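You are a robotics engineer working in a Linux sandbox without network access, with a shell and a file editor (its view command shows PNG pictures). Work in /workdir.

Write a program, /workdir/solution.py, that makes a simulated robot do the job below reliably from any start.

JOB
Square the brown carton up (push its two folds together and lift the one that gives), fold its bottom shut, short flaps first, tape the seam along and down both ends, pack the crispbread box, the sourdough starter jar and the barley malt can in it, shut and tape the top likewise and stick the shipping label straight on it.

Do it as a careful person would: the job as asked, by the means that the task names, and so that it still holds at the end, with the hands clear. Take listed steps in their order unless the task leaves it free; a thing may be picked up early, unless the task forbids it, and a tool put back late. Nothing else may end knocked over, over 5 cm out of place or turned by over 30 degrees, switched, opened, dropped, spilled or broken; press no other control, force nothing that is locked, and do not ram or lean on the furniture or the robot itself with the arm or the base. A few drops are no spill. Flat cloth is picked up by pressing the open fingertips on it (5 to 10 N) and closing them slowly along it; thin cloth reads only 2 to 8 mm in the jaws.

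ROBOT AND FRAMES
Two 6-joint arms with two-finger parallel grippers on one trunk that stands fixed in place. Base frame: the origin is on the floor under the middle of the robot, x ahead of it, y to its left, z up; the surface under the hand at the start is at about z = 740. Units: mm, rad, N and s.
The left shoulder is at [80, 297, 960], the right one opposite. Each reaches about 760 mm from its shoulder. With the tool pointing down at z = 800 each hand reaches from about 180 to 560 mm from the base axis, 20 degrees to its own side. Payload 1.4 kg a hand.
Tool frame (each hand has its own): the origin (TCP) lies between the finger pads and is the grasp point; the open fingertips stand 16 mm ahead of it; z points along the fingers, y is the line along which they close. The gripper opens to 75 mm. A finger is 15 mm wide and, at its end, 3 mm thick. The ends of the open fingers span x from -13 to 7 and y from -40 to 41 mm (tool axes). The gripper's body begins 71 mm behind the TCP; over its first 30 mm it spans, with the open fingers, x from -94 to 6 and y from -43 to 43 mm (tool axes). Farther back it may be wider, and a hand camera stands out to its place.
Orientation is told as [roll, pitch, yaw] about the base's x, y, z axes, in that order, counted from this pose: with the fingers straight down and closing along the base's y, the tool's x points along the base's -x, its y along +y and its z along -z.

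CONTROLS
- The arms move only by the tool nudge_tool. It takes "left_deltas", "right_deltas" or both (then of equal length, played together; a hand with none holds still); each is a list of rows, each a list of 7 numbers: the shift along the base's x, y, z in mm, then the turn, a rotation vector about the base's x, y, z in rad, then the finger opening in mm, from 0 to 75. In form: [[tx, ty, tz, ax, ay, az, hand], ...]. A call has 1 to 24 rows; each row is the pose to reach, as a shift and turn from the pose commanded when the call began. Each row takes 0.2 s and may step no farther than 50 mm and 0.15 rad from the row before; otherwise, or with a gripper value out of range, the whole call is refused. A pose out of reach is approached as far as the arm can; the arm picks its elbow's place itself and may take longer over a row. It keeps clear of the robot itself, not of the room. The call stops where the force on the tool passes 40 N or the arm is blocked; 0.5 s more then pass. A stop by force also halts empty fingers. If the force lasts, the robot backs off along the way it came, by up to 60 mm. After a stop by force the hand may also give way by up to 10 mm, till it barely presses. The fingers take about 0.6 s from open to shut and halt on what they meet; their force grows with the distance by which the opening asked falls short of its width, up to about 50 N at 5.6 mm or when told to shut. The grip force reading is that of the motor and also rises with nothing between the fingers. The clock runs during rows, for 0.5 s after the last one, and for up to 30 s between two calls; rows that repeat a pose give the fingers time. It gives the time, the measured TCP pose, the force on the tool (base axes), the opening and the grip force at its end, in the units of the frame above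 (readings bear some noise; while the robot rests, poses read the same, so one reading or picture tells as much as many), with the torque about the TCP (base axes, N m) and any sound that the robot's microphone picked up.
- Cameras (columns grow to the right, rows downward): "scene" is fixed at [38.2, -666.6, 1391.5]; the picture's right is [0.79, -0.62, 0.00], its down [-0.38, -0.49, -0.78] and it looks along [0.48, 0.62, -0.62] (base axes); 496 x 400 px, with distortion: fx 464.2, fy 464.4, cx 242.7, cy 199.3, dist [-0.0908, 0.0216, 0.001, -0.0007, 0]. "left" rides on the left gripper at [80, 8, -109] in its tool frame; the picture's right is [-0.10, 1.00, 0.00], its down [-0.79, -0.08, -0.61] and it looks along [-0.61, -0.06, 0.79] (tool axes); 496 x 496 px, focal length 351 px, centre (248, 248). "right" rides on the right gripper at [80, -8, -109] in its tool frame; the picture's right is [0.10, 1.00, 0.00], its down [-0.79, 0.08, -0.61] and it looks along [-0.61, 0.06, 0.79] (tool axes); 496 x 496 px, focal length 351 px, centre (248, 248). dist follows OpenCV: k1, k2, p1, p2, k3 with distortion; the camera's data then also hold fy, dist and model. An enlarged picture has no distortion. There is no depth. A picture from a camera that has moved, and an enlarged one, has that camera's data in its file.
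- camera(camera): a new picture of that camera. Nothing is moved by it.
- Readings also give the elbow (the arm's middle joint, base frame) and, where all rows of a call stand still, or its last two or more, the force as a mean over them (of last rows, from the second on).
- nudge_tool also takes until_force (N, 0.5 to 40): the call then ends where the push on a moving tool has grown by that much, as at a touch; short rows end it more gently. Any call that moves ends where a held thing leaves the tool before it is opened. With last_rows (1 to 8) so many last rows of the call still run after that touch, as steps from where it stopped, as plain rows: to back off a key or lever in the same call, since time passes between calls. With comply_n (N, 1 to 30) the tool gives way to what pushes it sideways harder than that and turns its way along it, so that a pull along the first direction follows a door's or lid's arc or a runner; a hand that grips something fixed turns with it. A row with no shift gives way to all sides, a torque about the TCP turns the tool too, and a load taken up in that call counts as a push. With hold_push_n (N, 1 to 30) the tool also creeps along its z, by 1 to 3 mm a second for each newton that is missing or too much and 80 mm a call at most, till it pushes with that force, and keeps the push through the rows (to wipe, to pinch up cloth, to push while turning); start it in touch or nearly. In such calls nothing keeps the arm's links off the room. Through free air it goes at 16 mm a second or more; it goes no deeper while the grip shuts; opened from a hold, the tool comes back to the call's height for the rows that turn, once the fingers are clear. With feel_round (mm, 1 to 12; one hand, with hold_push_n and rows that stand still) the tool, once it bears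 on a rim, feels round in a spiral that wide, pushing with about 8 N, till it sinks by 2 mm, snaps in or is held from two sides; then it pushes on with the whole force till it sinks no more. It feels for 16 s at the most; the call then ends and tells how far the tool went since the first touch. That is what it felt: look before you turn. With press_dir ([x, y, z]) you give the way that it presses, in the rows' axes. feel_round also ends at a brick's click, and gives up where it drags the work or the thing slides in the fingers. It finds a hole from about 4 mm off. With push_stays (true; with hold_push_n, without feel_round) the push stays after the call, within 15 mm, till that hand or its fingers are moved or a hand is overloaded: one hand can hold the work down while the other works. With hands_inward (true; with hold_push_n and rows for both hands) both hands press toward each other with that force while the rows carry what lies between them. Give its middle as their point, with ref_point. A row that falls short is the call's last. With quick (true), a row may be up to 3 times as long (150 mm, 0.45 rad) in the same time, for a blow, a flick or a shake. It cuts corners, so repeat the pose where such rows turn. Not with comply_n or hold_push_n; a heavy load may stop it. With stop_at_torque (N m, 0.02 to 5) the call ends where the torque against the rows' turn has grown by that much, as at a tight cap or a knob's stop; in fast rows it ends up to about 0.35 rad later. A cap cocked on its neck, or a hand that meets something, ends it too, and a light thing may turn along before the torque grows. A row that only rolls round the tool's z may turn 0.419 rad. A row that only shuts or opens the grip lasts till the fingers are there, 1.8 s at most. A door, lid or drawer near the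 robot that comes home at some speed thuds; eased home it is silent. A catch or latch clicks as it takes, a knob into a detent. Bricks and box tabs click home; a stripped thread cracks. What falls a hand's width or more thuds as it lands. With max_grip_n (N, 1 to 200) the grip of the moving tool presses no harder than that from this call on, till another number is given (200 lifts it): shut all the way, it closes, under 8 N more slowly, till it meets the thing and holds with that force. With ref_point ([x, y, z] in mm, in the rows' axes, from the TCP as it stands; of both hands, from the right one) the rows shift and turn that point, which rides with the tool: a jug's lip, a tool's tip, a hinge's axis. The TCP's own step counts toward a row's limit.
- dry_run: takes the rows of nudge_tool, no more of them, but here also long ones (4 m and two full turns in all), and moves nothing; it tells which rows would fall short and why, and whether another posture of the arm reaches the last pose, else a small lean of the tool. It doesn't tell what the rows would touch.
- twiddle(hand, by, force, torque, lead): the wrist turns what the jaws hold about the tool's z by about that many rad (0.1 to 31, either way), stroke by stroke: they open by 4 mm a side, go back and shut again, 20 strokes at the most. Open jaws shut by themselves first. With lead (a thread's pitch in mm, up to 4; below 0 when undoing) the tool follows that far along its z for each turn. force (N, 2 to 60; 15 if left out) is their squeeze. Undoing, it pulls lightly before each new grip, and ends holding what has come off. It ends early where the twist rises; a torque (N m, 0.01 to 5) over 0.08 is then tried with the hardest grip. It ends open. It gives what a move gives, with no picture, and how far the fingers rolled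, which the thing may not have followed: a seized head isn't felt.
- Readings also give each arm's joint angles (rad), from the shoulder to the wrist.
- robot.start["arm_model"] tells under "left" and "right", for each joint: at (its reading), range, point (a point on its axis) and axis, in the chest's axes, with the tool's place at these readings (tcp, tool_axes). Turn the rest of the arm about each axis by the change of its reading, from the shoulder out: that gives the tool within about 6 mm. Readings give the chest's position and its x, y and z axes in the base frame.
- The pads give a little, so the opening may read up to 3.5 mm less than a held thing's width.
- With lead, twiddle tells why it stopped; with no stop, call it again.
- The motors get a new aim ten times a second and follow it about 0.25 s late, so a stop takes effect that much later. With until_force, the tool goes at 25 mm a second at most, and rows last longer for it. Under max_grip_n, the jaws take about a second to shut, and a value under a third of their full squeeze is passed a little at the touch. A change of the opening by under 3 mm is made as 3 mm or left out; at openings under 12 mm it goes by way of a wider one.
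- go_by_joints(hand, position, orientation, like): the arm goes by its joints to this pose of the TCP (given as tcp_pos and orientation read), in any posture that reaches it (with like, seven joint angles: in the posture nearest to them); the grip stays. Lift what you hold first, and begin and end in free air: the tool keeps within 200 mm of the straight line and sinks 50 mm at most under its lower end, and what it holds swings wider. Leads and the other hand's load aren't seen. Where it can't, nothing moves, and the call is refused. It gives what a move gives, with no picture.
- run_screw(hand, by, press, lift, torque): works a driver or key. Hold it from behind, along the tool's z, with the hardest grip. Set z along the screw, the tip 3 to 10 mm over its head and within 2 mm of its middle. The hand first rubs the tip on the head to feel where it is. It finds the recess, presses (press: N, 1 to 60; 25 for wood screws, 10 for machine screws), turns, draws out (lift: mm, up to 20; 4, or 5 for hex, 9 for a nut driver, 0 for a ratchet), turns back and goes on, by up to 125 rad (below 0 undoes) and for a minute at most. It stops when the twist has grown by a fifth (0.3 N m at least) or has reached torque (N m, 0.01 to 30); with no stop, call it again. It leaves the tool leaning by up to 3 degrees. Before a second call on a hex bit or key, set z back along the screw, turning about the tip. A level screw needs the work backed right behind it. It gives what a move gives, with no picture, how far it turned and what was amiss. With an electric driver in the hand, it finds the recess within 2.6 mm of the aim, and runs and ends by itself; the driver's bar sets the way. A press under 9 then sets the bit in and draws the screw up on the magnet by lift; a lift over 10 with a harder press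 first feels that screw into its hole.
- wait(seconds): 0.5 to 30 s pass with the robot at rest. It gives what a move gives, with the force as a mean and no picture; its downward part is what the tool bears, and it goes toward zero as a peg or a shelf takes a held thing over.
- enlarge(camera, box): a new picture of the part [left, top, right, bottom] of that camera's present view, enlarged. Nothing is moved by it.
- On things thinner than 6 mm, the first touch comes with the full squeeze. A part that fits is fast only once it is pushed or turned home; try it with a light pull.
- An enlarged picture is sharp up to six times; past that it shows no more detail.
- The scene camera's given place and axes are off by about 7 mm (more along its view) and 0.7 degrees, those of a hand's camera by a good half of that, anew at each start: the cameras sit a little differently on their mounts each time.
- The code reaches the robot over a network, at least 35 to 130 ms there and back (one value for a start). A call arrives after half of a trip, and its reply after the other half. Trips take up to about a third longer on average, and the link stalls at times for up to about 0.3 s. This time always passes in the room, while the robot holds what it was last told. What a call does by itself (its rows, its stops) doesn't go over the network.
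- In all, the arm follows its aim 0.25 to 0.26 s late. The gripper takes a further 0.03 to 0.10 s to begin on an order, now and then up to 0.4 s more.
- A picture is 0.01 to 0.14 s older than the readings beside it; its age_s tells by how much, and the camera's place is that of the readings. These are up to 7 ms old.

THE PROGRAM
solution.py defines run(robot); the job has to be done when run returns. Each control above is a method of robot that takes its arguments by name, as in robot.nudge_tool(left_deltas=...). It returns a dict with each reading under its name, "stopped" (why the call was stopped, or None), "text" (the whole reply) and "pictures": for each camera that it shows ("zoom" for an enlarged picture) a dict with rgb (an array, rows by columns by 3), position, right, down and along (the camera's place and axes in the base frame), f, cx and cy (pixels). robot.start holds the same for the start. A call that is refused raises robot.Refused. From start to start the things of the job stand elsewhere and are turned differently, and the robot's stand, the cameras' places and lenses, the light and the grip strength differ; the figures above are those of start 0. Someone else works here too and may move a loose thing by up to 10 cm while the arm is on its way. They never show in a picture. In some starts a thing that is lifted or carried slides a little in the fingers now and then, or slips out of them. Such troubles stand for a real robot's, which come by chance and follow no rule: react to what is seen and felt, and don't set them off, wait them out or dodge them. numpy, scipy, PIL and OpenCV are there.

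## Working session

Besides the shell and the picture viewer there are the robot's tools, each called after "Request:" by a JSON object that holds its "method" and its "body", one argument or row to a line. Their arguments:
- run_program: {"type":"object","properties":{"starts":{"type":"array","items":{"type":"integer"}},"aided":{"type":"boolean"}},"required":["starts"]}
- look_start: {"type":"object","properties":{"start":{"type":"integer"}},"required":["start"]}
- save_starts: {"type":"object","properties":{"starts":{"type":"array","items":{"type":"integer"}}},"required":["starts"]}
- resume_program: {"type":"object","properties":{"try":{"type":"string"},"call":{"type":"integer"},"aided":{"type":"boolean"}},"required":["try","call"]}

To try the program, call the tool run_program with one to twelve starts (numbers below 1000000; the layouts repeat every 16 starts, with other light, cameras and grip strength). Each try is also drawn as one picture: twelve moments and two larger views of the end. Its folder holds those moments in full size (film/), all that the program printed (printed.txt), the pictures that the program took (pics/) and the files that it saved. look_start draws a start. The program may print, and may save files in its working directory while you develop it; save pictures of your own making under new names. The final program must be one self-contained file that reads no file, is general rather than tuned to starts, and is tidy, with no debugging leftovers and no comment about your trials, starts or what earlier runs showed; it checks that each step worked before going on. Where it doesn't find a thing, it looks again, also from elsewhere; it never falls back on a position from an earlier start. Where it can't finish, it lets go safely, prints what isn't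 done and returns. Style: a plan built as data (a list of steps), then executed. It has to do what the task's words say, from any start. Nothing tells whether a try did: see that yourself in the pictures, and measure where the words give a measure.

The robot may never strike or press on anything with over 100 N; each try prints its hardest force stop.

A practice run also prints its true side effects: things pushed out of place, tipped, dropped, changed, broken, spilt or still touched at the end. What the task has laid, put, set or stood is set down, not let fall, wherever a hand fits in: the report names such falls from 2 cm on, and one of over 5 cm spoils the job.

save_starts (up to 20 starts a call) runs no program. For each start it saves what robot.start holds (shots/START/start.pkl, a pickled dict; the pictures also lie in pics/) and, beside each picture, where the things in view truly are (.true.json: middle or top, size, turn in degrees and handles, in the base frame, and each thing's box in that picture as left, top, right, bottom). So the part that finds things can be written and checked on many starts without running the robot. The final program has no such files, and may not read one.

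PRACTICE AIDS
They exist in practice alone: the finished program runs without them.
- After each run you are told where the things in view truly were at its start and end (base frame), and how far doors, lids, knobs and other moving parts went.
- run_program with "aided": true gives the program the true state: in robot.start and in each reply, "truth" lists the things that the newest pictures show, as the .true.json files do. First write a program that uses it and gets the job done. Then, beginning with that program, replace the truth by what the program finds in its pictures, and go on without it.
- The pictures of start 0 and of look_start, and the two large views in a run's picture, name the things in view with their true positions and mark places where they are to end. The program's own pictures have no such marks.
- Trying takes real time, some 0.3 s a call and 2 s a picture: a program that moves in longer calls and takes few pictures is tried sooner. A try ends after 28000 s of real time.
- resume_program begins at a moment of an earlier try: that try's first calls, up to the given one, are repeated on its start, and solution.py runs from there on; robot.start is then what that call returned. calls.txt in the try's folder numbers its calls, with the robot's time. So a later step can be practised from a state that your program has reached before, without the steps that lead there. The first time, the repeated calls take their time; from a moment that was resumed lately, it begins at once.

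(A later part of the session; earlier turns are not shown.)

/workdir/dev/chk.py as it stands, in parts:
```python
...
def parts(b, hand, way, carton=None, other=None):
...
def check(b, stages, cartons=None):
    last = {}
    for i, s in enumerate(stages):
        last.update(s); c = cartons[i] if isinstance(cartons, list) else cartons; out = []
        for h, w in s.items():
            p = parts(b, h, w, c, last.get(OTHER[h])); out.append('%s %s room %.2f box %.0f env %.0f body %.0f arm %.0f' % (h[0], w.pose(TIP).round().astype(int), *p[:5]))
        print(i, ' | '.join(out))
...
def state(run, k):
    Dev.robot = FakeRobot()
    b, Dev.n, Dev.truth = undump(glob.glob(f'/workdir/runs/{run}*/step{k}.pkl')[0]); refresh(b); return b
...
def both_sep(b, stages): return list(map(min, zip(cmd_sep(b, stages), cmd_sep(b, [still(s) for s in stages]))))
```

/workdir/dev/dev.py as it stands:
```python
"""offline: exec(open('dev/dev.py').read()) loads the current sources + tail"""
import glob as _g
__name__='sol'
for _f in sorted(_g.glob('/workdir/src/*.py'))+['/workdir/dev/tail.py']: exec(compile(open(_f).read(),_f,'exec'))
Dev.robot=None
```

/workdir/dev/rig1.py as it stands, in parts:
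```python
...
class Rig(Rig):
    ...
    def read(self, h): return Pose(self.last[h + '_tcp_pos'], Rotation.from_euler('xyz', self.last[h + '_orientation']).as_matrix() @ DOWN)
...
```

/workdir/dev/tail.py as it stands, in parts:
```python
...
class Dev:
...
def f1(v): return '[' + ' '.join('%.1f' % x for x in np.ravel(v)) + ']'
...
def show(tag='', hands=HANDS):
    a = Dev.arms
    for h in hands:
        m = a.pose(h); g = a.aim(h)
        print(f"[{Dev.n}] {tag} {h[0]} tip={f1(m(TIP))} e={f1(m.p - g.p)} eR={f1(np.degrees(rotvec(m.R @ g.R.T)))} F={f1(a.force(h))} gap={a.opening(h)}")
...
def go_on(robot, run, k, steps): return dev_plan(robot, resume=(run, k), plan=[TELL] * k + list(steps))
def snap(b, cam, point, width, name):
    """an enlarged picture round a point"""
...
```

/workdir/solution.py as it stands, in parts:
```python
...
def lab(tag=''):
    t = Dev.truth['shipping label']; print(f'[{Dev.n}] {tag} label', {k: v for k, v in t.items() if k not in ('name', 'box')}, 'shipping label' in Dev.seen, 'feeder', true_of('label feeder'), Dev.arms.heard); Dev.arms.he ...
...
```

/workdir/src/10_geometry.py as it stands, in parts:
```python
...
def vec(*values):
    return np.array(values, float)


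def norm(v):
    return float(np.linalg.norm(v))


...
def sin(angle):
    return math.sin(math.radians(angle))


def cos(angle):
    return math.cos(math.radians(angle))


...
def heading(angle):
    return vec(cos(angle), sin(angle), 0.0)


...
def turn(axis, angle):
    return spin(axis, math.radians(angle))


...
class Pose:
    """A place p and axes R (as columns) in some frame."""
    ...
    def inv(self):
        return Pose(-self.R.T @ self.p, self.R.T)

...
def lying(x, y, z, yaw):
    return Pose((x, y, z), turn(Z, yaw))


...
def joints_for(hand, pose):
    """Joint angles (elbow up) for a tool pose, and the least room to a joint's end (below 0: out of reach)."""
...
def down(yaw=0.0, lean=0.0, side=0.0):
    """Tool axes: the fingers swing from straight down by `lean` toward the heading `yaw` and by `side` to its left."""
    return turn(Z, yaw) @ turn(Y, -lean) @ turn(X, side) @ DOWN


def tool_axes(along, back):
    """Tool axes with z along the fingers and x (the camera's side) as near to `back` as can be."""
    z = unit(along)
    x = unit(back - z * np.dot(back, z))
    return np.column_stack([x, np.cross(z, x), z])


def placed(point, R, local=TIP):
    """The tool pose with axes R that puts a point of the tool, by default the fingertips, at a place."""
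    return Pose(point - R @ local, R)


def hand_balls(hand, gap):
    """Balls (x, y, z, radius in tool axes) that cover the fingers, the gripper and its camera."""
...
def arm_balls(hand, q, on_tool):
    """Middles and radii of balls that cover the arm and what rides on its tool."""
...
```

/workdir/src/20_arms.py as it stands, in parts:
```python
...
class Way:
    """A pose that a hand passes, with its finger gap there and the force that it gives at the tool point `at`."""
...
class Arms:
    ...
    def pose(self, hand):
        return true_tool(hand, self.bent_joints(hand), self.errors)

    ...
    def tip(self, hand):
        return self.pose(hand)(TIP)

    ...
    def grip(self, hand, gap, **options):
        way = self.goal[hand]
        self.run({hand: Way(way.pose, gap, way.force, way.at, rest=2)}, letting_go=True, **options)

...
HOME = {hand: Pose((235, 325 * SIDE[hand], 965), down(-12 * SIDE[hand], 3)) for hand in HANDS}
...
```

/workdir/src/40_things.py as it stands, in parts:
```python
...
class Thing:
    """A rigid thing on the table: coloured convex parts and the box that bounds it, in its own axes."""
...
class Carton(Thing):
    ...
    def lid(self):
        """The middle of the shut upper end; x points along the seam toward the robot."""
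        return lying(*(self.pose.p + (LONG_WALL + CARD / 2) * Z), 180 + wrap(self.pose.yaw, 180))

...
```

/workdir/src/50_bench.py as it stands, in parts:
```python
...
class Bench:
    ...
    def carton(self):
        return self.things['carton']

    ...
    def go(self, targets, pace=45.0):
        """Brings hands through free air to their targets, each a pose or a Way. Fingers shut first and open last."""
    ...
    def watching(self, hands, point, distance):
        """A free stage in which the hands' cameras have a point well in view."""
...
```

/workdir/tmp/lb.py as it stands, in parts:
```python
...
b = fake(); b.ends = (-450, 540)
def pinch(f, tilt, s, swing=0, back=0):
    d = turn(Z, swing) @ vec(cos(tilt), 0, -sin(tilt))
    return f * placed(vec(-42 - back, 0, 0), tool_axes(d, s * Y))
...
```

```bash
cd /workdir && W=220 dev/s; dev/snaps 4 350
```

```text
#### 078_start4
== step 55 after call 495 clock 840.8 real 0 leaflet
== step 56 after call 498 clock 844.3 real 5 pick
[499]  l tip=[559.8 61.5 959.4] e=[-0.3 1.3 -0.6] F=[-5.9 4.2 -1.1] gap=39.9
[503]  l tip=[479.8 342.5 816.4] e=[1.5 -0.8 1.2] F=[-2.9 -0.5 3.3] gap=39.9
[504]  l tip=[477.0 345.7 812.5] e=[-1.2 2.1 -2.4] F=[-2.2 0.9 -4.5] gap=39.9
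[505]  l tip=[479.9 342.2 816.1] e=[1.7 -1.3 1.1] F=[-1.2 1.0 -3.9] gap=39.9
[505] at l tip=[479.9 342.2 816.1] e=[1.7 -1.3 1.1] F=[-1.2 1.0 -3.9] gap=39.9
[508]  l tip=[484.3 341.5 828.2] e=[5.8 -1.9 12.7] F=[-3.7 0.1 0.3] gap=0.3
[508] shut label {'centre': [524.0, 345.0, 825.0], 'size': [76.0, 114.0, 0.0], 'yaw': -90.0, 'tilt': 2, 'foot_top_z': [815.0, 835.0]} True feeder [546.0, 345.0, 777.0] y-90.0 t0 snap                                   
[508]  l tip=[484.3 341.5 828.2] e=[5.8 -1.9 12.7] F=[-3.7 0.1 0.3] gap=0.3
== step 57 after call 509 clock 858.3 real 24 peel
[510]  l tip=[485.2 341.7 832.7] e=[5.8 -1.7 7.3] F=[0.9 0.5 -5.1] gap=0.3
[510] -41 10 label {'centre': [525.0, 345.0, 827.0], 'size': [76.0, 114.0, 0.0], 'yaw': -90.0, 'tilt': 7, 'foot_top_z': [815.0, 838.0]} True feeder [546.0, 345.0, 777.0] y-90.0 t0  
[512]  l tip=[486.3 340.5 841.1] e=[2.1 -2.9 1.1] F=[-1.3 0.3 -4.6] gap=0.3
[512] -36 25 label {'centre': [525.0, 343.0, 831.0], 'size': [76.0, 114.0, 0.0], 'yaw': -91.0, 'tilt': 15, 'foot_top_z': [815.0, 847.0]} True feeder [546.0, 345.0, 777.0] y-90.0 t0  
[514]  l tip=[492.6 340.1 861.3] e=[0.3 -3.2 1.3] F=[-1.0 1.1 -4.4] gap=0.3
[514] -28 45 label {'centre': [528.0, 343.0, 841.0], 'size': [76.0, 114.0, 0.0], 'yaw': -91.0, 'tilt': 28, 'foot_top_z': [815.0, 867.0]} True feeder [546.0, 345.0, 777.0] y-90.0 t0  
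[516]  l tip=[497.7 339.9 880.9] e=[-0.4 -3.4 1.0] F=[-0.5 -0.8 -4.2] gap=0.3
[516] -22 65 label {'centre': [527.0, 342.0, 851.0], 'size': [76.0, 114.0, 0.0], 'yaw': -91.0, 'tilt': 42, 'foot_top_z': [815.0, 887.0]} True feeder [546.0, 345.0, 777.0] y-90.0 t0  
[518]  l tip=[497.1 340.0 915.1] e=[-1.1 -3.2 0.2] F=[0.5 0.4 -4.1] gap=0.3
[518] -22 100 label {'centre': [526.0, 342.0, 884.0], 'size': [76.0, 114.0, 0.0], 'yaw': -91.0, 'tilt': 44, 'foot_top_z': [847.0, 921.0]} True feeder [546.0, 345.0, 777.0] y-90.0 t0  
[520]  l tip=[489.0 339.6 954.3] e=[-1.2 -3.6 -0.7] F=[-0.7 0.4 -3.8] gap=0.3
[520] -30 140 label {'centre': [518.0, 341.0, 923.0], 'size': [76.0, 114.0, 0.0], 'yaw': -91.0, 'tilt': 44, 'foot_top_z': [887.0, 960.0]} True feeder [546.0, 345.0, 777.0] y-90.0 t0  
== step 58 after call 522 clock 869.2 real 50 END
```

View /workdir/tmp/a.png

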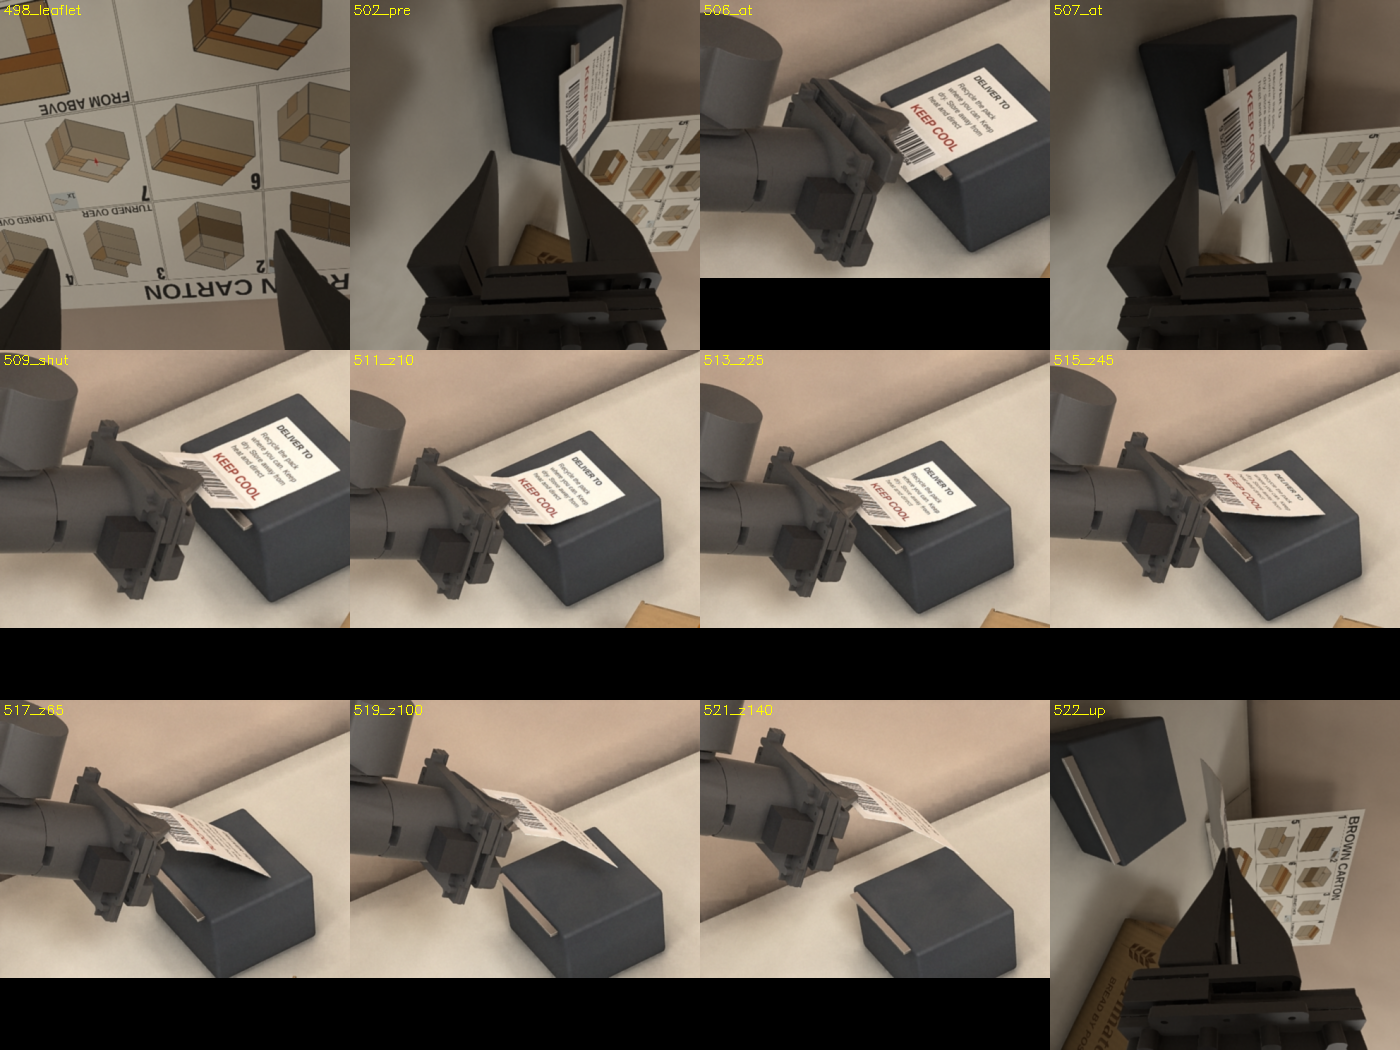

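```bash
cd /workdir
python3 - <<'E'
s=open('/workdir/dev/exp.py').read()
open('/workdir/dev/tail.py','a').write(s[:s.index('def pinch')])
E
cat > dev/exp.py <<'E'
def pinch(f, x, z, tilt, back=0):
    return f * placed(vec(x, 0, z), tool_axes(vec(cos(tilt), 0, -sin(tilt)), Y)) * Pose(-back * Z)
def spot(b): return b.carton.lid() * lying(0, -33, 0, 180)
def rel(b):
    t = Dev.truth['shipping label']; print('      in spot', f1(spot(b).inv()(vec(*t['centre']))), 'tip', f1(spot(b).inv()(b.arms.tip('left'))), f1(spot(b).inv()(b.arms.tip('right'))))
def press(b, x, y, h, force=0.0, pace=10):
    f = spot(b); return {'right': Way(placed(f((x, y, h)), down(f.yaw - 10, 15, 25)), 0, -force * Z, pace=pace)}
def lay(b):
    a = b.arms; f = spot(b); Dev.mock = True
    b.go({'left': pinch(f, -14, 95, 25)}, pace=25)
    b.go(b.watching(['right'], f((20, 0, 20)), 300))
    snap(b, 'right', f.p, 0, 'over'); lab('over'); rel(b)
    for x, z in ((-16, 70), (-22, 55), (-31, 40), (-38, 25), (-41, 15), (-42, 9)):
        a.run({'left': Way(pinch(f, x, z, 25), pace=5, rest=1)}, letting_go=True); lab(f'{x} {z}'); rel(b)
        if z in (55, 25, 9): snap(b, 'scene', f((0, 0, z / 2)), 240, f'z{z}')
    snap(b, 'right', f.p, 0, 'low')
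def hold(b):
    a = b.arms; f = spot(b)
    b.go(press(b, 40, 0, 40))
    a.run(press(b, 40, 0, 6), press(b, 40, 0, 0, 8, 4)); lab('pressed'); rel(b); show()
    snap(b, 'scene', f.p, 240, 'pressed')
def letgo(b):
    a = b.arms; f = spot(b)
    a.grip('left', 14); lab('open'); rel(b); snap(b, 'scene', f.p, 240, 'open')
    for x, z in ((-52, 10), (-65, 11), (-85, 14), (-110, 30)):
        a.run({'left': Way(pinch(f, x, z, 25), pace=5, rest=1)}, letting_go=True); lab(f'{x} {z}'); rel(b); show('', ['left'])
        snap(b, 'scene', f((-20, 0, 0)), 240, f'x{x}')
def run(robot):
    go_on(robot, '078_start4', 58, [('lay', lay, {}), ('hold', hold, {}), ('letgo', letgo, {})])
E
dev/build; cat > tmp/t.py <<'E'
exec(open('/workdir/dev/chk.py').read())
b=state('078',58); f=spot(b)
st=[{'left':Way(pinch(f,-42,9,25),0), **press(b,x,0,0,8)} for x in (40,20,0)]
check(b,st,b.carton); print(both_sep(b,st))
G=list(itertools.product(range(-30,121,15),(0,15,30,45),(-40,-20,0,20,40)))
out=[]
for g in G:
    w=Way(placed(f((35,0,0)),down(*g)),0,-8*Z); s={'left':Way(pinch(f,-42,9,25),0),'right':w}; p=parts(b,'right',w,b.carton,s['left'])
    if p[0]>0.2 and p[1]>-3: out.append((both_sep(b,[s])[0],g,np.round(p[:5],2).tolist()))
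for o in sorted(out,reverse=True)[:12]: print(o)
E
python3 tmp/t.py
```

```text
2128 linesTraceback (most recent call last):
  File "/workdir/tmp/t.py", line 2, in <module>
    b=state('078',58); f=spot(b)
                         ^^^^
NameError: name 'spot' is not defined
```

```bash
cd /workdir && cat dev/dev.py; sed -i "1a exec(open('/workdir/dev/exp.py').read())" tmp/t.py; python3 tmp/t.py
```

```text
"""offline: exec(open('dev/dev.py').read()) loads the current sources + tail"""
import glob as _g
__name__='sol'
for _f in sorted(_g.glob('/workdir/src/*.py'))+['/workdir/dev/tail.py']: exec(compile(open(_f).read(),_f,'exec'))
Dev.robot=None
0 l [400  43 854] room 0.40 box 10 env 121 body 86 arm 1 | r [470  86 845] room 0.24 box 22 env 113 body 114 arm 1
1 l [400  43 854] room 0.40 box 10 env 121 body 86 arm -13 | r [453  76 845] room 0.53 box 22 env 113 body 134 arm -13
2 l [400  43 854] room 0.40 box 10 env 121 body 86 arm -21 | r [436  65 845] room 0.73 box 22 env 113 body 147 arm -21
[-38, -12, -21]
(12, (60, 45, 20), [0.89, 8.79, 112.56, 168.72, 30.16])
(11, (30, 30, 40), [0.79, 15.59, 112.55, 165.73, -0.75])
(10, (120, 45, -20), [0.85, 18.12, 112.56, 167.79, 27.51])
(9, (90, 45, 0), [0.86, 20.36, 112.73, 164.72, 30.63])
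(6, (-30, 0, 40), [0.84, 15.12, 112.96, 174.73, 17.26])
(5, (75, 45, 0), [1.07, 15.26, 112.73, 173.09, 22.55])
(5, (45, 45, 20), [1.07, 7.21, 112.56, 175.93, -1.93])
(4, (120, 30, -20), [0.85, 22.27, 113.16, 161.68, 23.67])
(0, (105, 45, -20), [1.03, 18.12, 112.56, 175.72, 12.75])
(-1, (105, 30, -20), [0.98, 22.27, 113.16, 167.5, 15.54])
(-1, (45, 30, 20), [0.65, 22.27, 113.16, 157.04, 1.08])
(-1, (0, 0, 40), [0.6, 15.12, 112.96, 137.98, 4.82])
```

```bash
cd /workdir && cat > tmp/t.py <<'E'
exec(open('/workdir/dev/chk.py').read())
exec(open('/workdir/dev/exp.py').read())
b=state('078',58); f=spot(b)
G=list(itertools.product(range(-60,151,15),(0,15,30,45,55,62),(-50,-35,-20,0,20,35,50)))
for tilt in (25,18):
  out=[]
  for g in G:
    w=Way(placed(f((42,-8,0)),down(*g)),0,-6*Z); s={'left':Way(pinch(f,-42,9,tilt),0),'right':w}; p=parts(b,'right',w,b.carton,s['left'])
    if p[0]>0.15 and p[1]>0: out.append((both_sep(b,[s])[0],g,np.round(p[:5],2).tolist(), round(np.degrees(np.arccos(-w.pose.R[2,2])))))
  for o in sorted(out,reverse=True)[:10]: print(o)
  print()
E
python3 tmp/t.py
```

```text
(25, (45, 62, 50), [0.4, 4.6, 56.36, 177.55, 33.2], 72)
(23, (120, 62, -20), [0.54, 10.71, 79.48, 174.08, 31.54], 64)
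(23, (60, 62, 35), [0.47, 8.18, 68.35, 174.01, 33.86], 67)
(23, (45, 55, 50), [0.43, 6.61, 70.44, 171.34, 35.4], 68)
(22, (75, 62, 20), [0.54, 10.71, 76.91, 172.62, 33.54], 64)
(20, (135, 62, -35), [0.51, 8.18, 72.66, 177.65, 26.47], 67)
(20, (120, 55, -20), [0.66, 14.11, 98.69, 170.77, 31.47], 57)
(19, (150, 62, -50), [0.44, 4.6, 62.12, 179.75, 22.33], 72)
(18, (135, 55, -35), [0.61, 10.98, 90.35, 176.13, 25.18], 62)
(18, (90, 55, 0), [0.76, 15.89, 101.82, 172.79, 29.07], 55)

(33, (120, 62, -20), [0.54, 10.71, 79.48, 174.08, 43.95], 64)
(33, (120, 55, -20), [0.66, 14.11, 98.69, 170.77, 46.34], 57)
(32, (120, 45, -20), [0.84, 18.12, 112.56, 166.44, 48.85], 48)
(31, (90, 55, 0), [0.76, 15.89, 101.82, 172.79, 44.85], 55)
(31, (75, 62, 20), [0.54, 10.71, 76.91, 172.62, 45.93], 64)
(31, (60, 62, 35), [0.47, 8.18, 68.35, 174.01, 44.73], 67)
(31, (45, 62, 50), [0.4, 4.6, 56.36, 177.55, 41.93], 72)
(29, (135, 62, -35), [0.51, 8.18, 72.66, 177.65, 37.46], 67)
(29, (135, 55, -35), [0.61, 10.98, 90.35, 176.13, 38.55], 62)
(29, (60, 45, 20), [0.85, 12.37, 112.56, 167.41, 48.59], 48)
```

```bash
cd /workdir && cat > dev/exp.py <<'E'
def pinch(f, x, z, tilt, back=0):
    return f * placed(vec(x, 0, z), tool_axes(vec(cos(tilt), 0, -sin(tilt)), Y)) * Pose(-back * Z)
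def spot(b): return b.carton.lid() * lying(0, -33, 0, 180)
def rel(b):
    t = Dev.truth['shipping label']; print('      in spot', f1(spot(b).inv()(vec(*t['centre']))), 'tip', f1(spot(b).inv()(b.arms.tip('left'))), f1(spot(b).inv()(b.arms.tip('right'))))
def press(b, x, y, h, force=0.0, pace=10):
    f = spot(b); return {'right': Way(placed(f((x, y, h)), down(f.yaw + 88, 45, -20)), 0, -force * Z, pace=pace)}
def lay(b):
    a = b.arms; f = spot(b); Dev.mock = True
    b.go({'left': pinch(f, -24, 85, 18)}, pace=25)
    b.go(b.watching(['right'], f((20, 0, 20)), 300))
    snap(b, 'right', f.p, 0, 'over'); lab('over'); rel(b)
    for x, z in ((-26, 55), (-32, 40), (-38, 25), (-41, 15), (-42, 8)):
        a.run({'left': Way(pinch(f, x, z, 18), pace=5, rest=1)}, letting_go=True); lab(f'{x} {z}'); rel(b)
        if z in (55, 25, 8): snap(b, 'scene', f((0, 0, z / 2)), 240, f'z{z}')
    snap(b, 'right', f.p, 0, 'low')
def hold(b):
    a = b.arms; f = spot(b)
    b.go(press(b, 42, -8, 40))
    a.run(press(b, 42, -8, 6), press(b, 42, -8, 0, 6, 4)); lab('pressed'); rel(b); show()
    snap(b, 'scene', f.p, 240, 'pressed')
def letgo(b):
    a = b.arms; f = spot(b)
    a.grip('left', 14); lab('open'); rel(b); snap(b, 'scene', f.p, 240, 'open')
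    for x, z in ((-52, 10), (-65, 11), (-85, 14), (-110, 30)):
        a.run({'left': Way(pinch(f, x, z, 18), pace=5, rest=1)}, letting_go=True); lab(f'{x} {z}'); rel(b); show('', ['left'])
        snap(b, 'scene', f((-20, 0, 0)), 240, f'x{x}')
def run(robot):
    go_on(robot, '078_start4', 58, [('lay', lay, {}), ('hold', hold, {}), ('letgo', letgo, {})])
E
dev/build
```

```text
2128 lines
```

Request:
{"method": "resume_program", "body": {
  "try": "078_start4",
  "call": 522,
  "aided": true
}}

```text
start 4: the program ran to its end; ended at 893 s after 11 calls; force stops 0; side effects: pk label is still touched; picture: runs/079_start4/film.png
truly, at the start (base frame, mm): crispbread box middle [374.0, 374.0, 773.0], turned -178.0 degrees; brown carton inside top [400.0, 75.0, 818.0], turned -90.0 degrees; sourdough starter jar middle [333.0, -216.0, 776.0], turned -179.0 degrees; barley malt can middle [304.0, -420.0, 775.0], turned 76.0 degrees; shipping label middle [520.0, 345.0, 815.0], turned -90.0 degrees; brown carton back bottom flap middle [356.0, -75.0, 751.0], turned to 0.0 degrees (shut 90.0, open 0.0); brown carton front bottom flap middle [356.0, 75.0, 742.0], turned to 0.0 degrees (shut 90.0, open 0.0); brown carton back wall middle [445.0, -75.0, 751.0], turned to 178.0 degrees (shut 90.0, open 0.0); brown carton left bottom flap middle [360.0, 110.0, 748.0], turned to 0.0 degrees (shut 90.0, open 0.0); brown carton left wall middle [445.0, 110.0, 748.0], turned to 2.0 degrees (shut 90.0, open 0.0); brown carton back top flap middle [534.0, -75.0, 751.0], turned to 0.0 degrees (shut 90.0, open 0.0); brown carton left top flap middle [530.0, 110.0, 748.0], turned to 0.0 degrees (shut 90.0, open 0.0); brown carton front top flap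 middle [534.0, 75.0, 742.0], turned to 0.0 degrees (shut 90.0, open 0.0); label feeder middle [546.0, 345.0, 777.0], turned -90.0 degrees; bakery door lever middle [139.0, 586.0, 1021.0], turned to -0.0 degrees (shut 0.0, open 40.0)
truly, at the end (base frame, mm): brown carton middle [410.0, 102.0, 792.0], turned 32.0 degrees; shipping label middle [352.0, 193.0, 883.0], turned -37.0 degrees; brown carton left top flap middle [390.0, 1.0, 837.0], turned to 92.7 degrees (shut 90.0, open 0.0); brown carton front top flap middle [430.0, 70.0, 843.0], turned to 90.3 degrees (shut 90.0, open 0.0); brown carton back top flap middle [476.0, 8.0, 843.0], turned to 90.3 degrees (shut 90.0, open 0.0); brown carton left wall middle [358.0, -20.0, 792.0], turned to 87.4 degrees (shut 90.0, open 0.0); brown carton back wall middle [496.0, -24.0, 792.0], turned to 92.6 degrees (shut 90.0, open 0.0); brown carton front bottom flap middle [430.0, 70.0, 742.0], turned to 90.0 degrees (shut 90.0, open 0.0); brown carton right wall middle [548.0, 98.0, 792.0], turned to 87.4 degrees (shut 90.0, open 0.0); label feeder middle [546.0, 345.0, 777.0], turned -90.0 degrees; red tape gun middle [582.0, -332.0, 769.0], turned 9.0 degrees; carton leaflet middle [824.0, 0.0, 873.0], turned -90.0 degrees
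truly, parts that move: brown carton back bottom flap turns from 90 (shut) to 0 (open) degrees: 0 at the start, 0 to 0 on the way, 0 at the end; brown carton front bottom flap turns from 90 (shut) to 0 (open) degrees: 0 at the start, 0 to 90 on the way, 90 at the end; brown carton back wall turns from 90 (shut) to 0 (open) degrees: 178 at the start, 92.6 to 178 on the way, 92.6 at the end; brown carton left bottom flap turns from 90 (shut) to 0 (open) degrees: 0 at the start, 0 to 0 on the way, 0 at the end; brown carton left wall turns from 90 (shut) to 0 (open) degrees: 2 at the start, 2 to 87.4 on the way, 87.4 at the end; brown carton back top flap turns from 90 (shut) to 0 (open) degrees: 0 at the start, 0 to 90.3 on the way, 90.3 at the end; brown carton left top flap turns from 90 (shut) to 0 (open) degrees: 0 at the start, 0 to 92.7 on the way, 92.7 at the end; brown carton front top flap turns from 90 (shut) to 0 (open) degrees: 0 at the start, 0 to 90.3 on the way, 90.3 at the end
```

```bash
cd /workdir && W=200 dev/s | sed "s/'size': \[76.0, 114.0, 0.0\], //; s/True feeder.*t0//"; dev/snaps 4 350
```

```text
#### 079_start4
== step 58 after call 522 clock 869.2 real 0 lay
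[525] over label {'centre': [240.0, 325.0, 905.0], 'yaw': -12.0, 'tilt': 90, 'foot_top_z': [846.0, 964.0]}    
      in spot [-30.1 323.9 60.1] tip [-30.6 323.4 103.7] [-60.2 -51.1 145.1]
  [527] >> left hand out of reach, approached as far as the arm can: row 13 (row 13: the arm would meet the other arm; short by 3.0 mm and 0.017 rad)
  [528] >> left hand out of reach, approached as far as the arm can: row 1 (row 1: the arm would meet the other arm; short by 8.0 mm and 0.035 rad)
  [529] >> left hand out of reach, approached as far as the arm can: row 1 (row 1: the arm would meet the other arm; short by 13.0 mm and 0.052 rad)
  [530] >> left hand out of reach, approached as far as the arm can: row 1 (row 1: the arm would meet the other arm; short by 19.0 mm and 0.07 rad)
  [531] >> left hand out of reach, approached as far as the arm can: row 1 (row 1: the arm would meet the other arm; short by 23.0 mm and 0.105 rad)
  [532] >> left hand out of reach, approached as far as the arm can: row 1 (row 1: the arm would meet the other arm; short by 28.0 mm and 0.122 rad)
  [533] >> left hand out of reach, approached as far as the arm can: row 1 (row 1: the arm would meet the other arm; short by 32.0 mm and 0.14 rad)
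Traceback (most recent call last):
  File "solution.py", line 2075, in dev_plan
    try: plan[k][1](bench, **plan[k][2])
         ~~~~~~~~~~^^^^^^^^^^^^^^^^^^^^^
  File "solution.py", line 2113, in lay
    a.run({'left': Way(pinch(f, x, z, 18), pace=5, rest=1)}, letting_go=True); lab(f'{x} {z}'); rel(b)
    ~~~~~^^^^^^^^^^^^^^^^^^^^^^^^^^^^^^^^^^^^^^^^^^^^^^^^^^^^^^^^^^^^^^^^^^^^
  File "solution.py", line 2055, in run_stages
    try: _run(self, *stages, **k)
         ~~~~^^^^^^^^^^^^^^^^^^^^
  File "solution.py", line 465, in run
    raise Trouble('the arms cannot go that way')
<run_path>.Trouble: the arms cannot go that way
```

View /workdir/tmp/a.png

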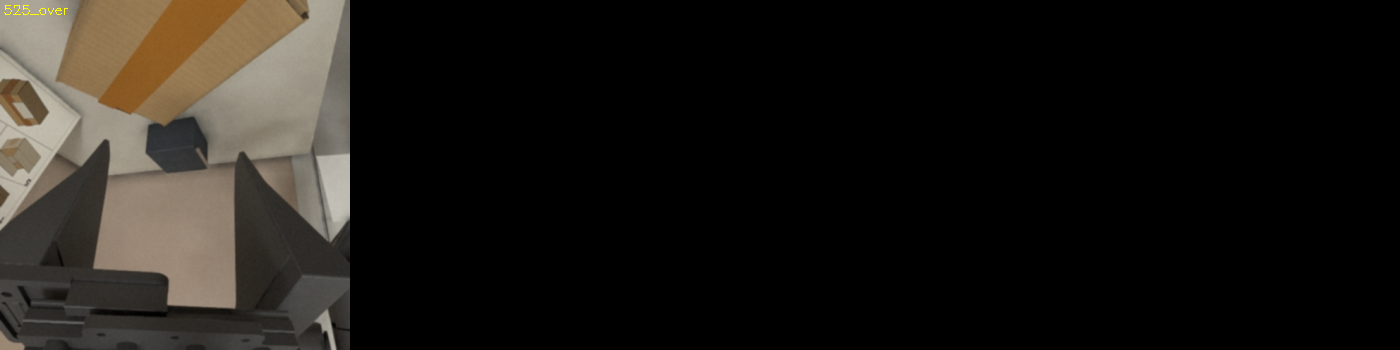

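```bash
cd /workdir && python3 - <<'E'
s=open('dev/exp.py').read()
s=s.replace("""    b.go({'left': pinch(f, -24, 85, 18)}, pace=25)
    b.go(b.watching(['right'], f((20, 0, 20)), 300))
""","""    b.hold('left', Thing('shipping label', [], (-38, -1, 0), (38, 1, 114), 360, [(x, 0, z, 24) for x in (-20, 20) for z in (30, 60, 90)]), Pose())
    b.go({'left': pinch(f, -24, 85, 18), 'right': Way(placed(f((-10, -190, 150)), down(f.yaw + 65, 12)), 75)}, pace=25)
""")
open('dev/exp.py','w').write(s)
E
dev/build; cat > tmp/t.py <<'E'
exec(open('/workdir/dev/chk.py').read())
exec(open('/workdir/dev/exp.py').read())
b=state('078',58); f=spot(b)
for p,g in (((-10,-190,150),(65,12)),((30,-170,130),(75,12)),((60,-140,130),(85,5)),((60,-140,100),(85,15))):
  st=[{'left':Way(pinch(f,x,z,18),0), 'right':Way(placed(f(p), down(f.yaw + g[0], g[1])), 75)} for x,z in ((-24,85),(-42,8))]
  check(b,st,b.carton); print(both_sep(b,st))
E
python3 tmp/t.py
```

```text
2128 lines
0 l [416  53 930] room 0.28 box 75 env 188 body 96 arm 45 | r [ 527 -101  995] room -0.56 box 161 env 191 body 84 arm 45
1 l [400  43 853] room 0.28 box 4 env 111 body 74 arm 69 | r [ 527 -101  995] room -0.56 box 161 env 191 body 84 arm 69
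[34, 51]
0 l [416  53 930] room 0.28 box 75 env 188 body 96 arm 28 | r [551 -63 975] room -0.77 box 129 env 176 body 88 arm 28
1 l [400  43 853] room 0.28 box 4 env 111 body 74 arm 51 | r [551 -63 975] room -0.77 box 129 env 176 body 88 arm 51
[19, 35]
0 l [416  53 930] room 0.28 box 75 env 188 body 96 arm -0 | r [561 -22 975] room -1.01 box 113 env 182 body 88 arm -0
1 l [400  43 853] room 0.28 box 4 env 111 body 74 arm 30 | r [561 -22 975] room -1.01 box 113 env 182 body 88 arm 30
[-5, 16]
0 l [416  53 930] room 0.28 box 75 env 188 body 96 arm 10 | r [561 -22 945] room -0.89 box 94 env 166 body 91 arm 10
1 l [400  43 853] room 0.28 box 4 env 111 body 74 arm 31 | r [561 -22 945] room -0.89 box 94 env 166 body 91 arm 31
[1, 17]
```

```bash
cd /workdir && cat > tmp/t.py <<'E'
exec(open('/workdir/dev/chk.py').read())
exec(open('/workdir/dev/exp.py').read())
b=state('078',58); f=spot(b)
pts=f(np.array([(x,y,0) for x in (-20,20,57) for y in (-38,0,38)]))
out=[]
for az,el,d,side in itertools.product(range(20,161,15),(30,40,50,60),(260,330),(-30,0,30)):
    look=cos(el)*heading(az)-sin(el)*Z; eye=f((20,0,0))-d*look
    for roll in (-60,-30,0,30,60):
        R=turn(look,roll)@down(az,90-el-37.6-10)
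        w=Way(Pose(eye-R@vec(80,0,-109),R),75)
        if side: continue
        q,room=joints_for('right',w.pose)
        if room<0.15: continue
        L=Way(pinch(f,-42,8,18),0); L2=Way(pinch(f,-24,85,18),0)
        p=parts(b,'right',w,b.carton,L); p2=parts(b,'right',w,b.carton,L2)
        m,r=arm_balls('left',joints_for('left',L.pose)[0],hand_balls('left',0))
        rays=eye+np.linspace(0,1,40)[:,None,None]*(pts-eye)
        vis=(np.linalg.norm(rays[:,:,None]-m,axis=-1)-r).min((0,2))>0
        out.append((int(vis.sum()),round(min(p[4],p2[4],p[1],p[2],p[3])),az,el,d,roll,round(room,2)))
for o in sorted([o for o in out if o[1]>25],reverse=True)[:12]: print(o)
E
python3 tmp/t.py
```

```text
(9, 31, 110, 60, 330, -30, np.float64(0.25))
(9, 27, 110, 30, 330, -30, np.float64(0.3))
```

```bash
cd /workdir && python3 - <<'E'
s=open('dev/exp.py').read()
s=s.replace(", 'right': Way(placed(f((-10, -190, 150)), down(f.yaw + 65, 12)), 75)}","}")
s=s.replace("snap(b, 'right', f.p, 0, 'over')","snap(b, 'scene', f((0,0,40)), 300, 'over')").replace("snap(b, 'right', f.p, 0, 'low')","snap(b, 'left', f.p, 0, 'low')")
open('dev/exp.py','w').write(s)
E
dev/build
```

```text
2128 lines
```

Request:
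{"method": "resume_program", "body": {
  "try": "078_start4",
  "call": 522,
  "aided": true
}}

```text
start 4: the program ran to its end; ended at 901 s after 26 calls; force stops 0; side effects: pk label is still touched; picture: runs/080_start4/film.png
truly, at the start (base frame, mm): crispbread box middle [374.0, 374.0, 773.0], turned -178.0 degrees; brown carton inside top [400.0, 75.0, 818.0], turned -90.0 degrees; sourdough starter jar middle [333.0, -216.0, 776.0], turned -179.0 degrees; barley malt can middle [304.0, -420.0, 775.0], turned 76.0 degrees; shipping label middle [520.0, 345.0, 815.0], turned -90.0 degrees; brown carton back bottom flap middle [356.0, -75.0, 751.0], turned to 0.0 degrees (shut 90.0, open 0.0); brown carton front bottom flap middle [356.0, 75.0, 742.0], turned to 0.0 degrees (shut 90.0, open 0.0); brown carton back wall middle [445.0, -75.0, 751.0], turned to 178.0 degrees (shut 90.0, open 0.0); brown carton left bottom flap middle [360.0, 110.0, 748.0], turned to 0.0 degrees (shut 90.0, open 0.0); brown carton left wall middle [445.0, 110.0, 748.0], turned to 2.0 degrees (shut 90.0, open 0.0); brown carton back top flap middle [534.0, -75.0, 751.0], turned to 0.0 degrees (shut 90.0, open 0.0); brown carton left top flap middle [530.0, 110.0, 748.0], turned to 0.0 degrees (shut 90.0, open 0.0); brown carton front top flap middle [534.0, 75.0, 742.0], turned to 0.0 degrees (shut 90.0, open 0.0); label feeder middle [546.0, 345.0, 777.0], turned -90.0 degrees; bakery door lever middle [139.0, 586.0, 1021.0], turned to -0.0 degrees (shut 0.0, open 40.0)
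truly, at the end (base frame, mm): brown carton middle [409.0, 102.0, 792.0], turned 32.0 degrees; shipping label middle [435.0, 69.0, 846.0], turned -58.0 degrees; brown carton front top flap middle [429.0, 69.0, 843.0], turned to 90.2 degrees (shut 90.0, open 0.0); brown carton back top flap middle [476.0, 7.0, 843.0], turned to 90.1 degrees (shut 90.0, open 0.0); brown carton left top flap middle [389.0, 1.0, 837.0], turned to 92.7 degrees (shut 90.0, open 0.0); brown carton left wall middle [357.0, -21.0, 792.0], turned to 87.4 degrees (shut 90.0, open 0.0); brown carton right wall middle [548.0, 97.0, 792.0], turned to 87.4 degrees (shut 90.0, open 0.0); brown carton back wall middle [496.0, -25.0, 792.0], turned to 92.6 degrees (shut 90.0, open 0.0); brown carton left bottom flap middle [389.0, 1.0, 745.0], turned to 89.7 degrees (shut 90.0, open 0.0); label feeder middle [546.0, 345.0, 777.0], turned -90.0 degrees; carton leaflet middle [824.0, 0.0, 873.0], turned -90.0 degrees; red tape gun middle [582.0, -332.0, 769.0], turned 9.0 degrees
truly, parts that move: brown carton back bottom flap turns from 90 (shut) to 0 (open) degrees: 0 at the start, 0 to 0 on the way, 0 at the end; brown carton front bottom flap turns from 90 (shut) to 0 (open) degrees: 0 at the start, 0 to 90 on the way, 90 at the end; brown carton back wall turns from 90 (shut) to 0 (open) degrees: 178 at the start, 92.6 to 178 on the way, 92.6 at the end; brown carton left bottom flap turns from 90 (shut) to 0 (open) degrees: 0 at the start, 0 to 89.7 on the way, 89.7 at the end; brown carton left wall turns from 90 (shut) to 0 (open) degrees: 2 at the start, 2 to 87.4 on the way, 87.4 at the end; brown carton back top flap turns from 90 (shut) to 0 (open) degrees: 0 at the start, 0 to 90.3 on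 the way, 90.1 at the end; brown carton left top flap turns from 90 (shut) to 0 (open) degrees: 0 at the start, 0 to 92.7 on the way, 92.7 at the end; brown carton front top flap turns from 90 (shut) to 0 (open) degrees: 0 at the start, 0 to 90.3 on the way, 90.2 at the end
```

```bash
cd /workdir && W=200 dev/s | sed "s/'size': \[76.0, 114.0, 0.0\], //; s/True feeder.*t0//"; dev/snaps 4 350
```

```text
#### 080_start4
== step 58 after call 522 clock 869.2 real 0 lay
[524] over label {'centre': [444.0, 74.0, 902.0], 'yaw': -58.0, 'tilt': 33, 'foot_top_z': [874.0, 930.0]}   
      in spot [11.3 3.1 57.1] tip [-23.6 0.2 81.1] [-372.1 -227.9 109.6]
[525] -26 55 label {'centre': [443.0, 74.0, 877.0], 'yaw': -58.0, 'tilt': 33, 'foot_top_z': [849.0, 905.0]}   
      in spot [10.4 3.6 32.1] tip [-24.5 0.5 56.3] [-372.1 -227.9 109.7]
[527] -32 40 label {'centre': [442.0, 72.0, 867.0], 'yaw': -58.0, 'tilt': 25, 'foot_top_z': [845.0, 889.0]}   
      in spot [8.5 2.4 22.1] tip [-29.8 -0.4 40.4] [-372.1 -228.0 109.8]
[528] -38 25 label {'centre': [438.0, 70.0, 859.0], 'yaw': -58.0, 'tilt': 15, 'foot_top_z': [845.0, 873.0]}   
      in spot [4.1 2.8 14.1] tip [-36.6 0.1 24.2] [-372.1 -228.0 109.9]
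[530] -41 15 label {'centre': [436.0, 70.0, 854.0], 'yaw': -58.0, 'tilt': 6, 'foot_top_z': [845.0, 863.0]}   
      in spot [2.4 3.9 9.1] tip [-39.5 0.4 13.9] [-372.1 -228.0 109.9]
[531] -42 8 label {'centre': [436.0, 70.0, 851.0], 'yaw': -58.0, 'tilt': 1, 'foot_top_z': [845.0, 858.0]}   
      in spot [2.4 3.9 6.1] tip [-39.8 -0.0 9.0] [-371.9 -228.2 109.9]
== step 59 after call 533 clock 882.9 real 31 hold
[537] pressed label {'centre': [436.0, 69.0, 851.0], 'yaw': -58.0, 'tilt': 0, 'foot_top_z': [845.0, 857.0]}      
      in spot [1.9 3.0 6.1] tip [-40.1 -0.1 8.8] [46.3 -5.3 8.0]
[537]  l tip=[402.0 44.3 853.7] e=[1.7 0.9 0.8] F=[1.5 6.1 2.3] gap=0.3
[537]  r tip=[478.2 85.3 852.9] e=[2.2 4.4 7.8] F=[0.4 0.5 8.7] gap=0.0
== step 60 after call 538 clock 891.7 real 54 letgo
[539] open label {'centre': [435.0, 69.0, 848.0], 'yaw': -58.0, 'tilt': 0, 'foot_top_z': [845.0, 852.0]}   
      in spot [1.0 3.6 3.1] tip [-39.5 -0.2 10.5] [46.8 -5.3 7.8]
[541] -52 10 label {'centre': [435.0, 69.0, 847.0], 'yaw': -58.0, 'tilt': 0, 'foot_top_z': [845.0, 849.0]}   
      in spot [1.0 3.6 2.1] tip [-51.1 0.1 10.9] [47.1 -5.2 7.7]
[541]  l tip=[392.5 38.7 855.8] e=[0.7 0.6 0.8] F=[0.3 8.0 1.8] gap=14.1
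[543] -65 11 label {'centre': [435.0, 69.0, 846.0], 'yaw': -58.0, 'tilt': 0, 'foot_top_z': [845.0, 847.0]}   
      in spot [1.0 3.6 1.1] tip [-64.6 -0.3 10.9] [47.3 -5.0 7.6]
[543]  l tip=[381.2 31.2 855.8] e=[0.5 -0.0 -0.1] F=[0.4 7.0 1.5] gap=14.1
[545] -85 14 label {'centre': [435.0, 69.0, 846.0], 'yaw': -58.0, 'tilt': 0, 'foot_top_z': [845.0, 847.0]}   
      in spot [1.0 3.6 1.1] tip [-84.1 -0.7 13.8] [47.5 -4.8 7.6]
[545]  l tip=[364.9 20.6 858.7] e=[1.2 -0.2 -0.2] F=[0.3 7.8 1.1] gap=14.1
[547] -110 30 label {'centre': [435.0, 69.0, 846.0], 'yaw': -58.0, 'tilt': 0, 'foot_top_z': [845.0, 847.0]}   
      in spot [1.0 3.6 1.1] tip [-108.5 -0.3 28.9] [47.8 -4.7 7.6]
[547]  l tip=[343.9 8.1 873.8] e=[1.5 0.5 -1.1] F=[1.1 9.0 0.4] gap=14.1
== step 61 after call 548 clock 900.4 real 76 END
```

View /workdir/tmp/a.png

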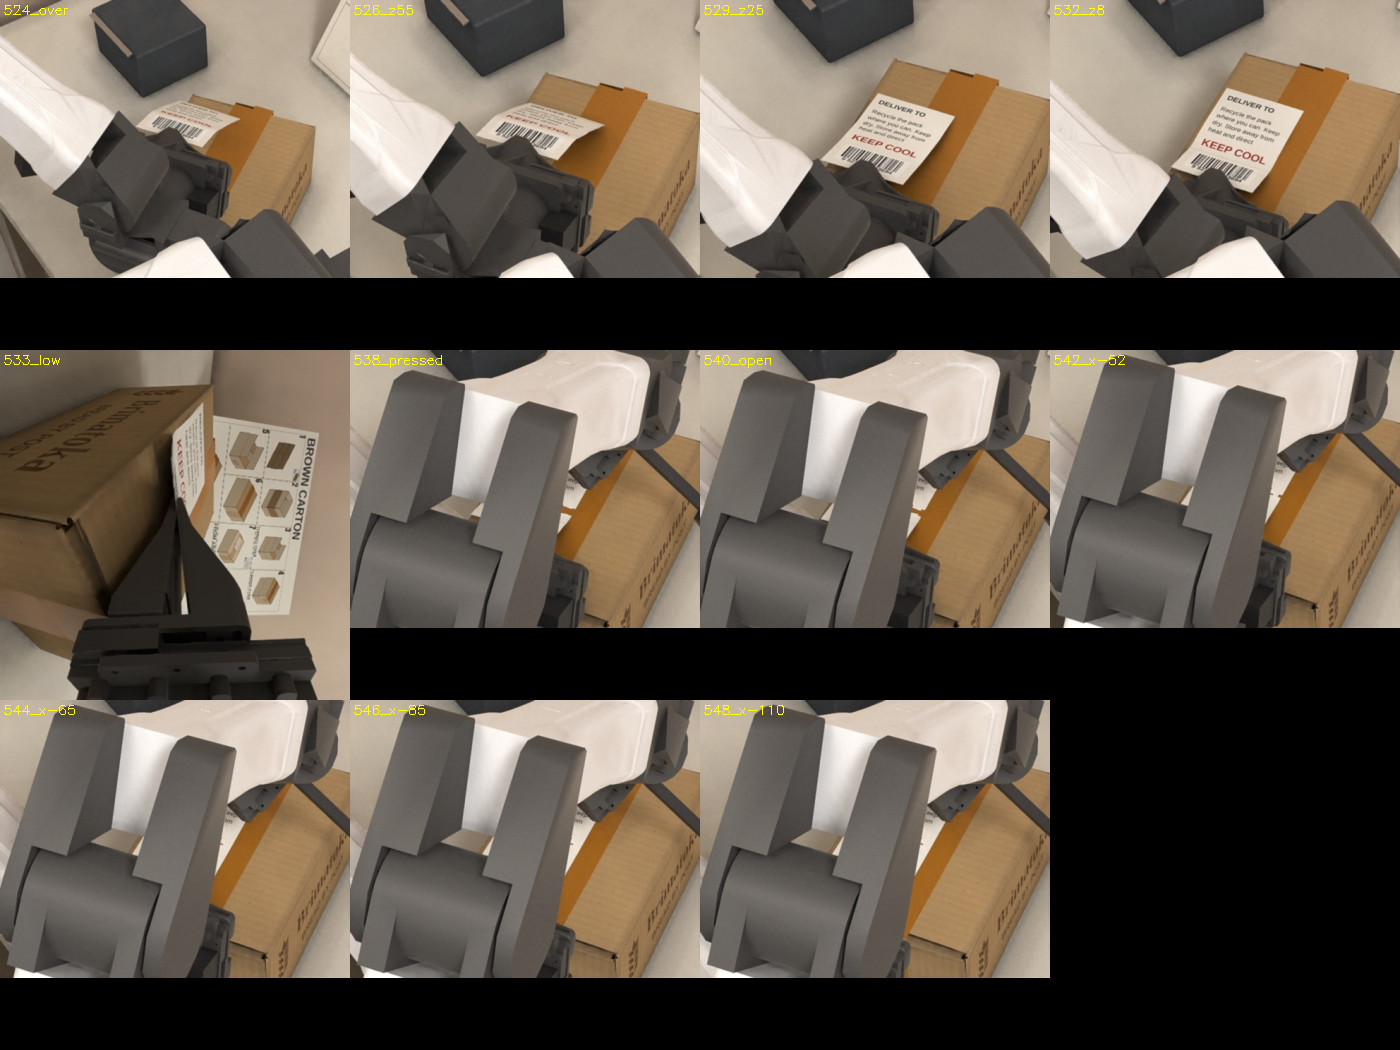

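```bash
cd /workdir
python3 - <<'E'
s=open('dev/exp.py').read()
s=s[:s.index('def run(')]+'''def tug(b, path=((-41, 15), (-38, 25), (-32, 40), (-26, 55), (-26, 70), (-26, 55), (-32, 40), (-38, 25), (-41, 15), (-42, 8))):
    a = b.arms; f = spot(b); Dev.mock = True
    for i, (x, z) in enumerate(path):
        a.run({'left': Way(pinch(f, x, z, 18), pace=5, rest=1)}, letting_go=True); lab(f'{x} {z}'); rel(b)
        if i < 5 and z in (25, 40, 70): snap(b, 'scene', f((0, 0, z / 2)), 240, f'z{z}')
def dab(b, x, force):
    a = b.arms
    b.go(press(b, x, -8, 40))
    a.run(press(b, x, -8, 12), press(b, x, -8, 6, force, 4)); lab('pressed'); rel(b); show()
    a.run(press(b, x, -8, 12), press(b, x, -8, 40)); b.go({'right': HOME['right']})
def run(robot):
    go_on(robot, '080_start4', 59, [('tug', tug, {}), ('dab', dab, dict(x=42, force=6)), ('tug', tug, dict(path=((-41, 15), (-38, 25), (-32, 40), (-26, 55), (-26, 70))))])
'''
open('dev/exp.py','w').write(s)
E
dev/build
```

```text
2138 lines
```

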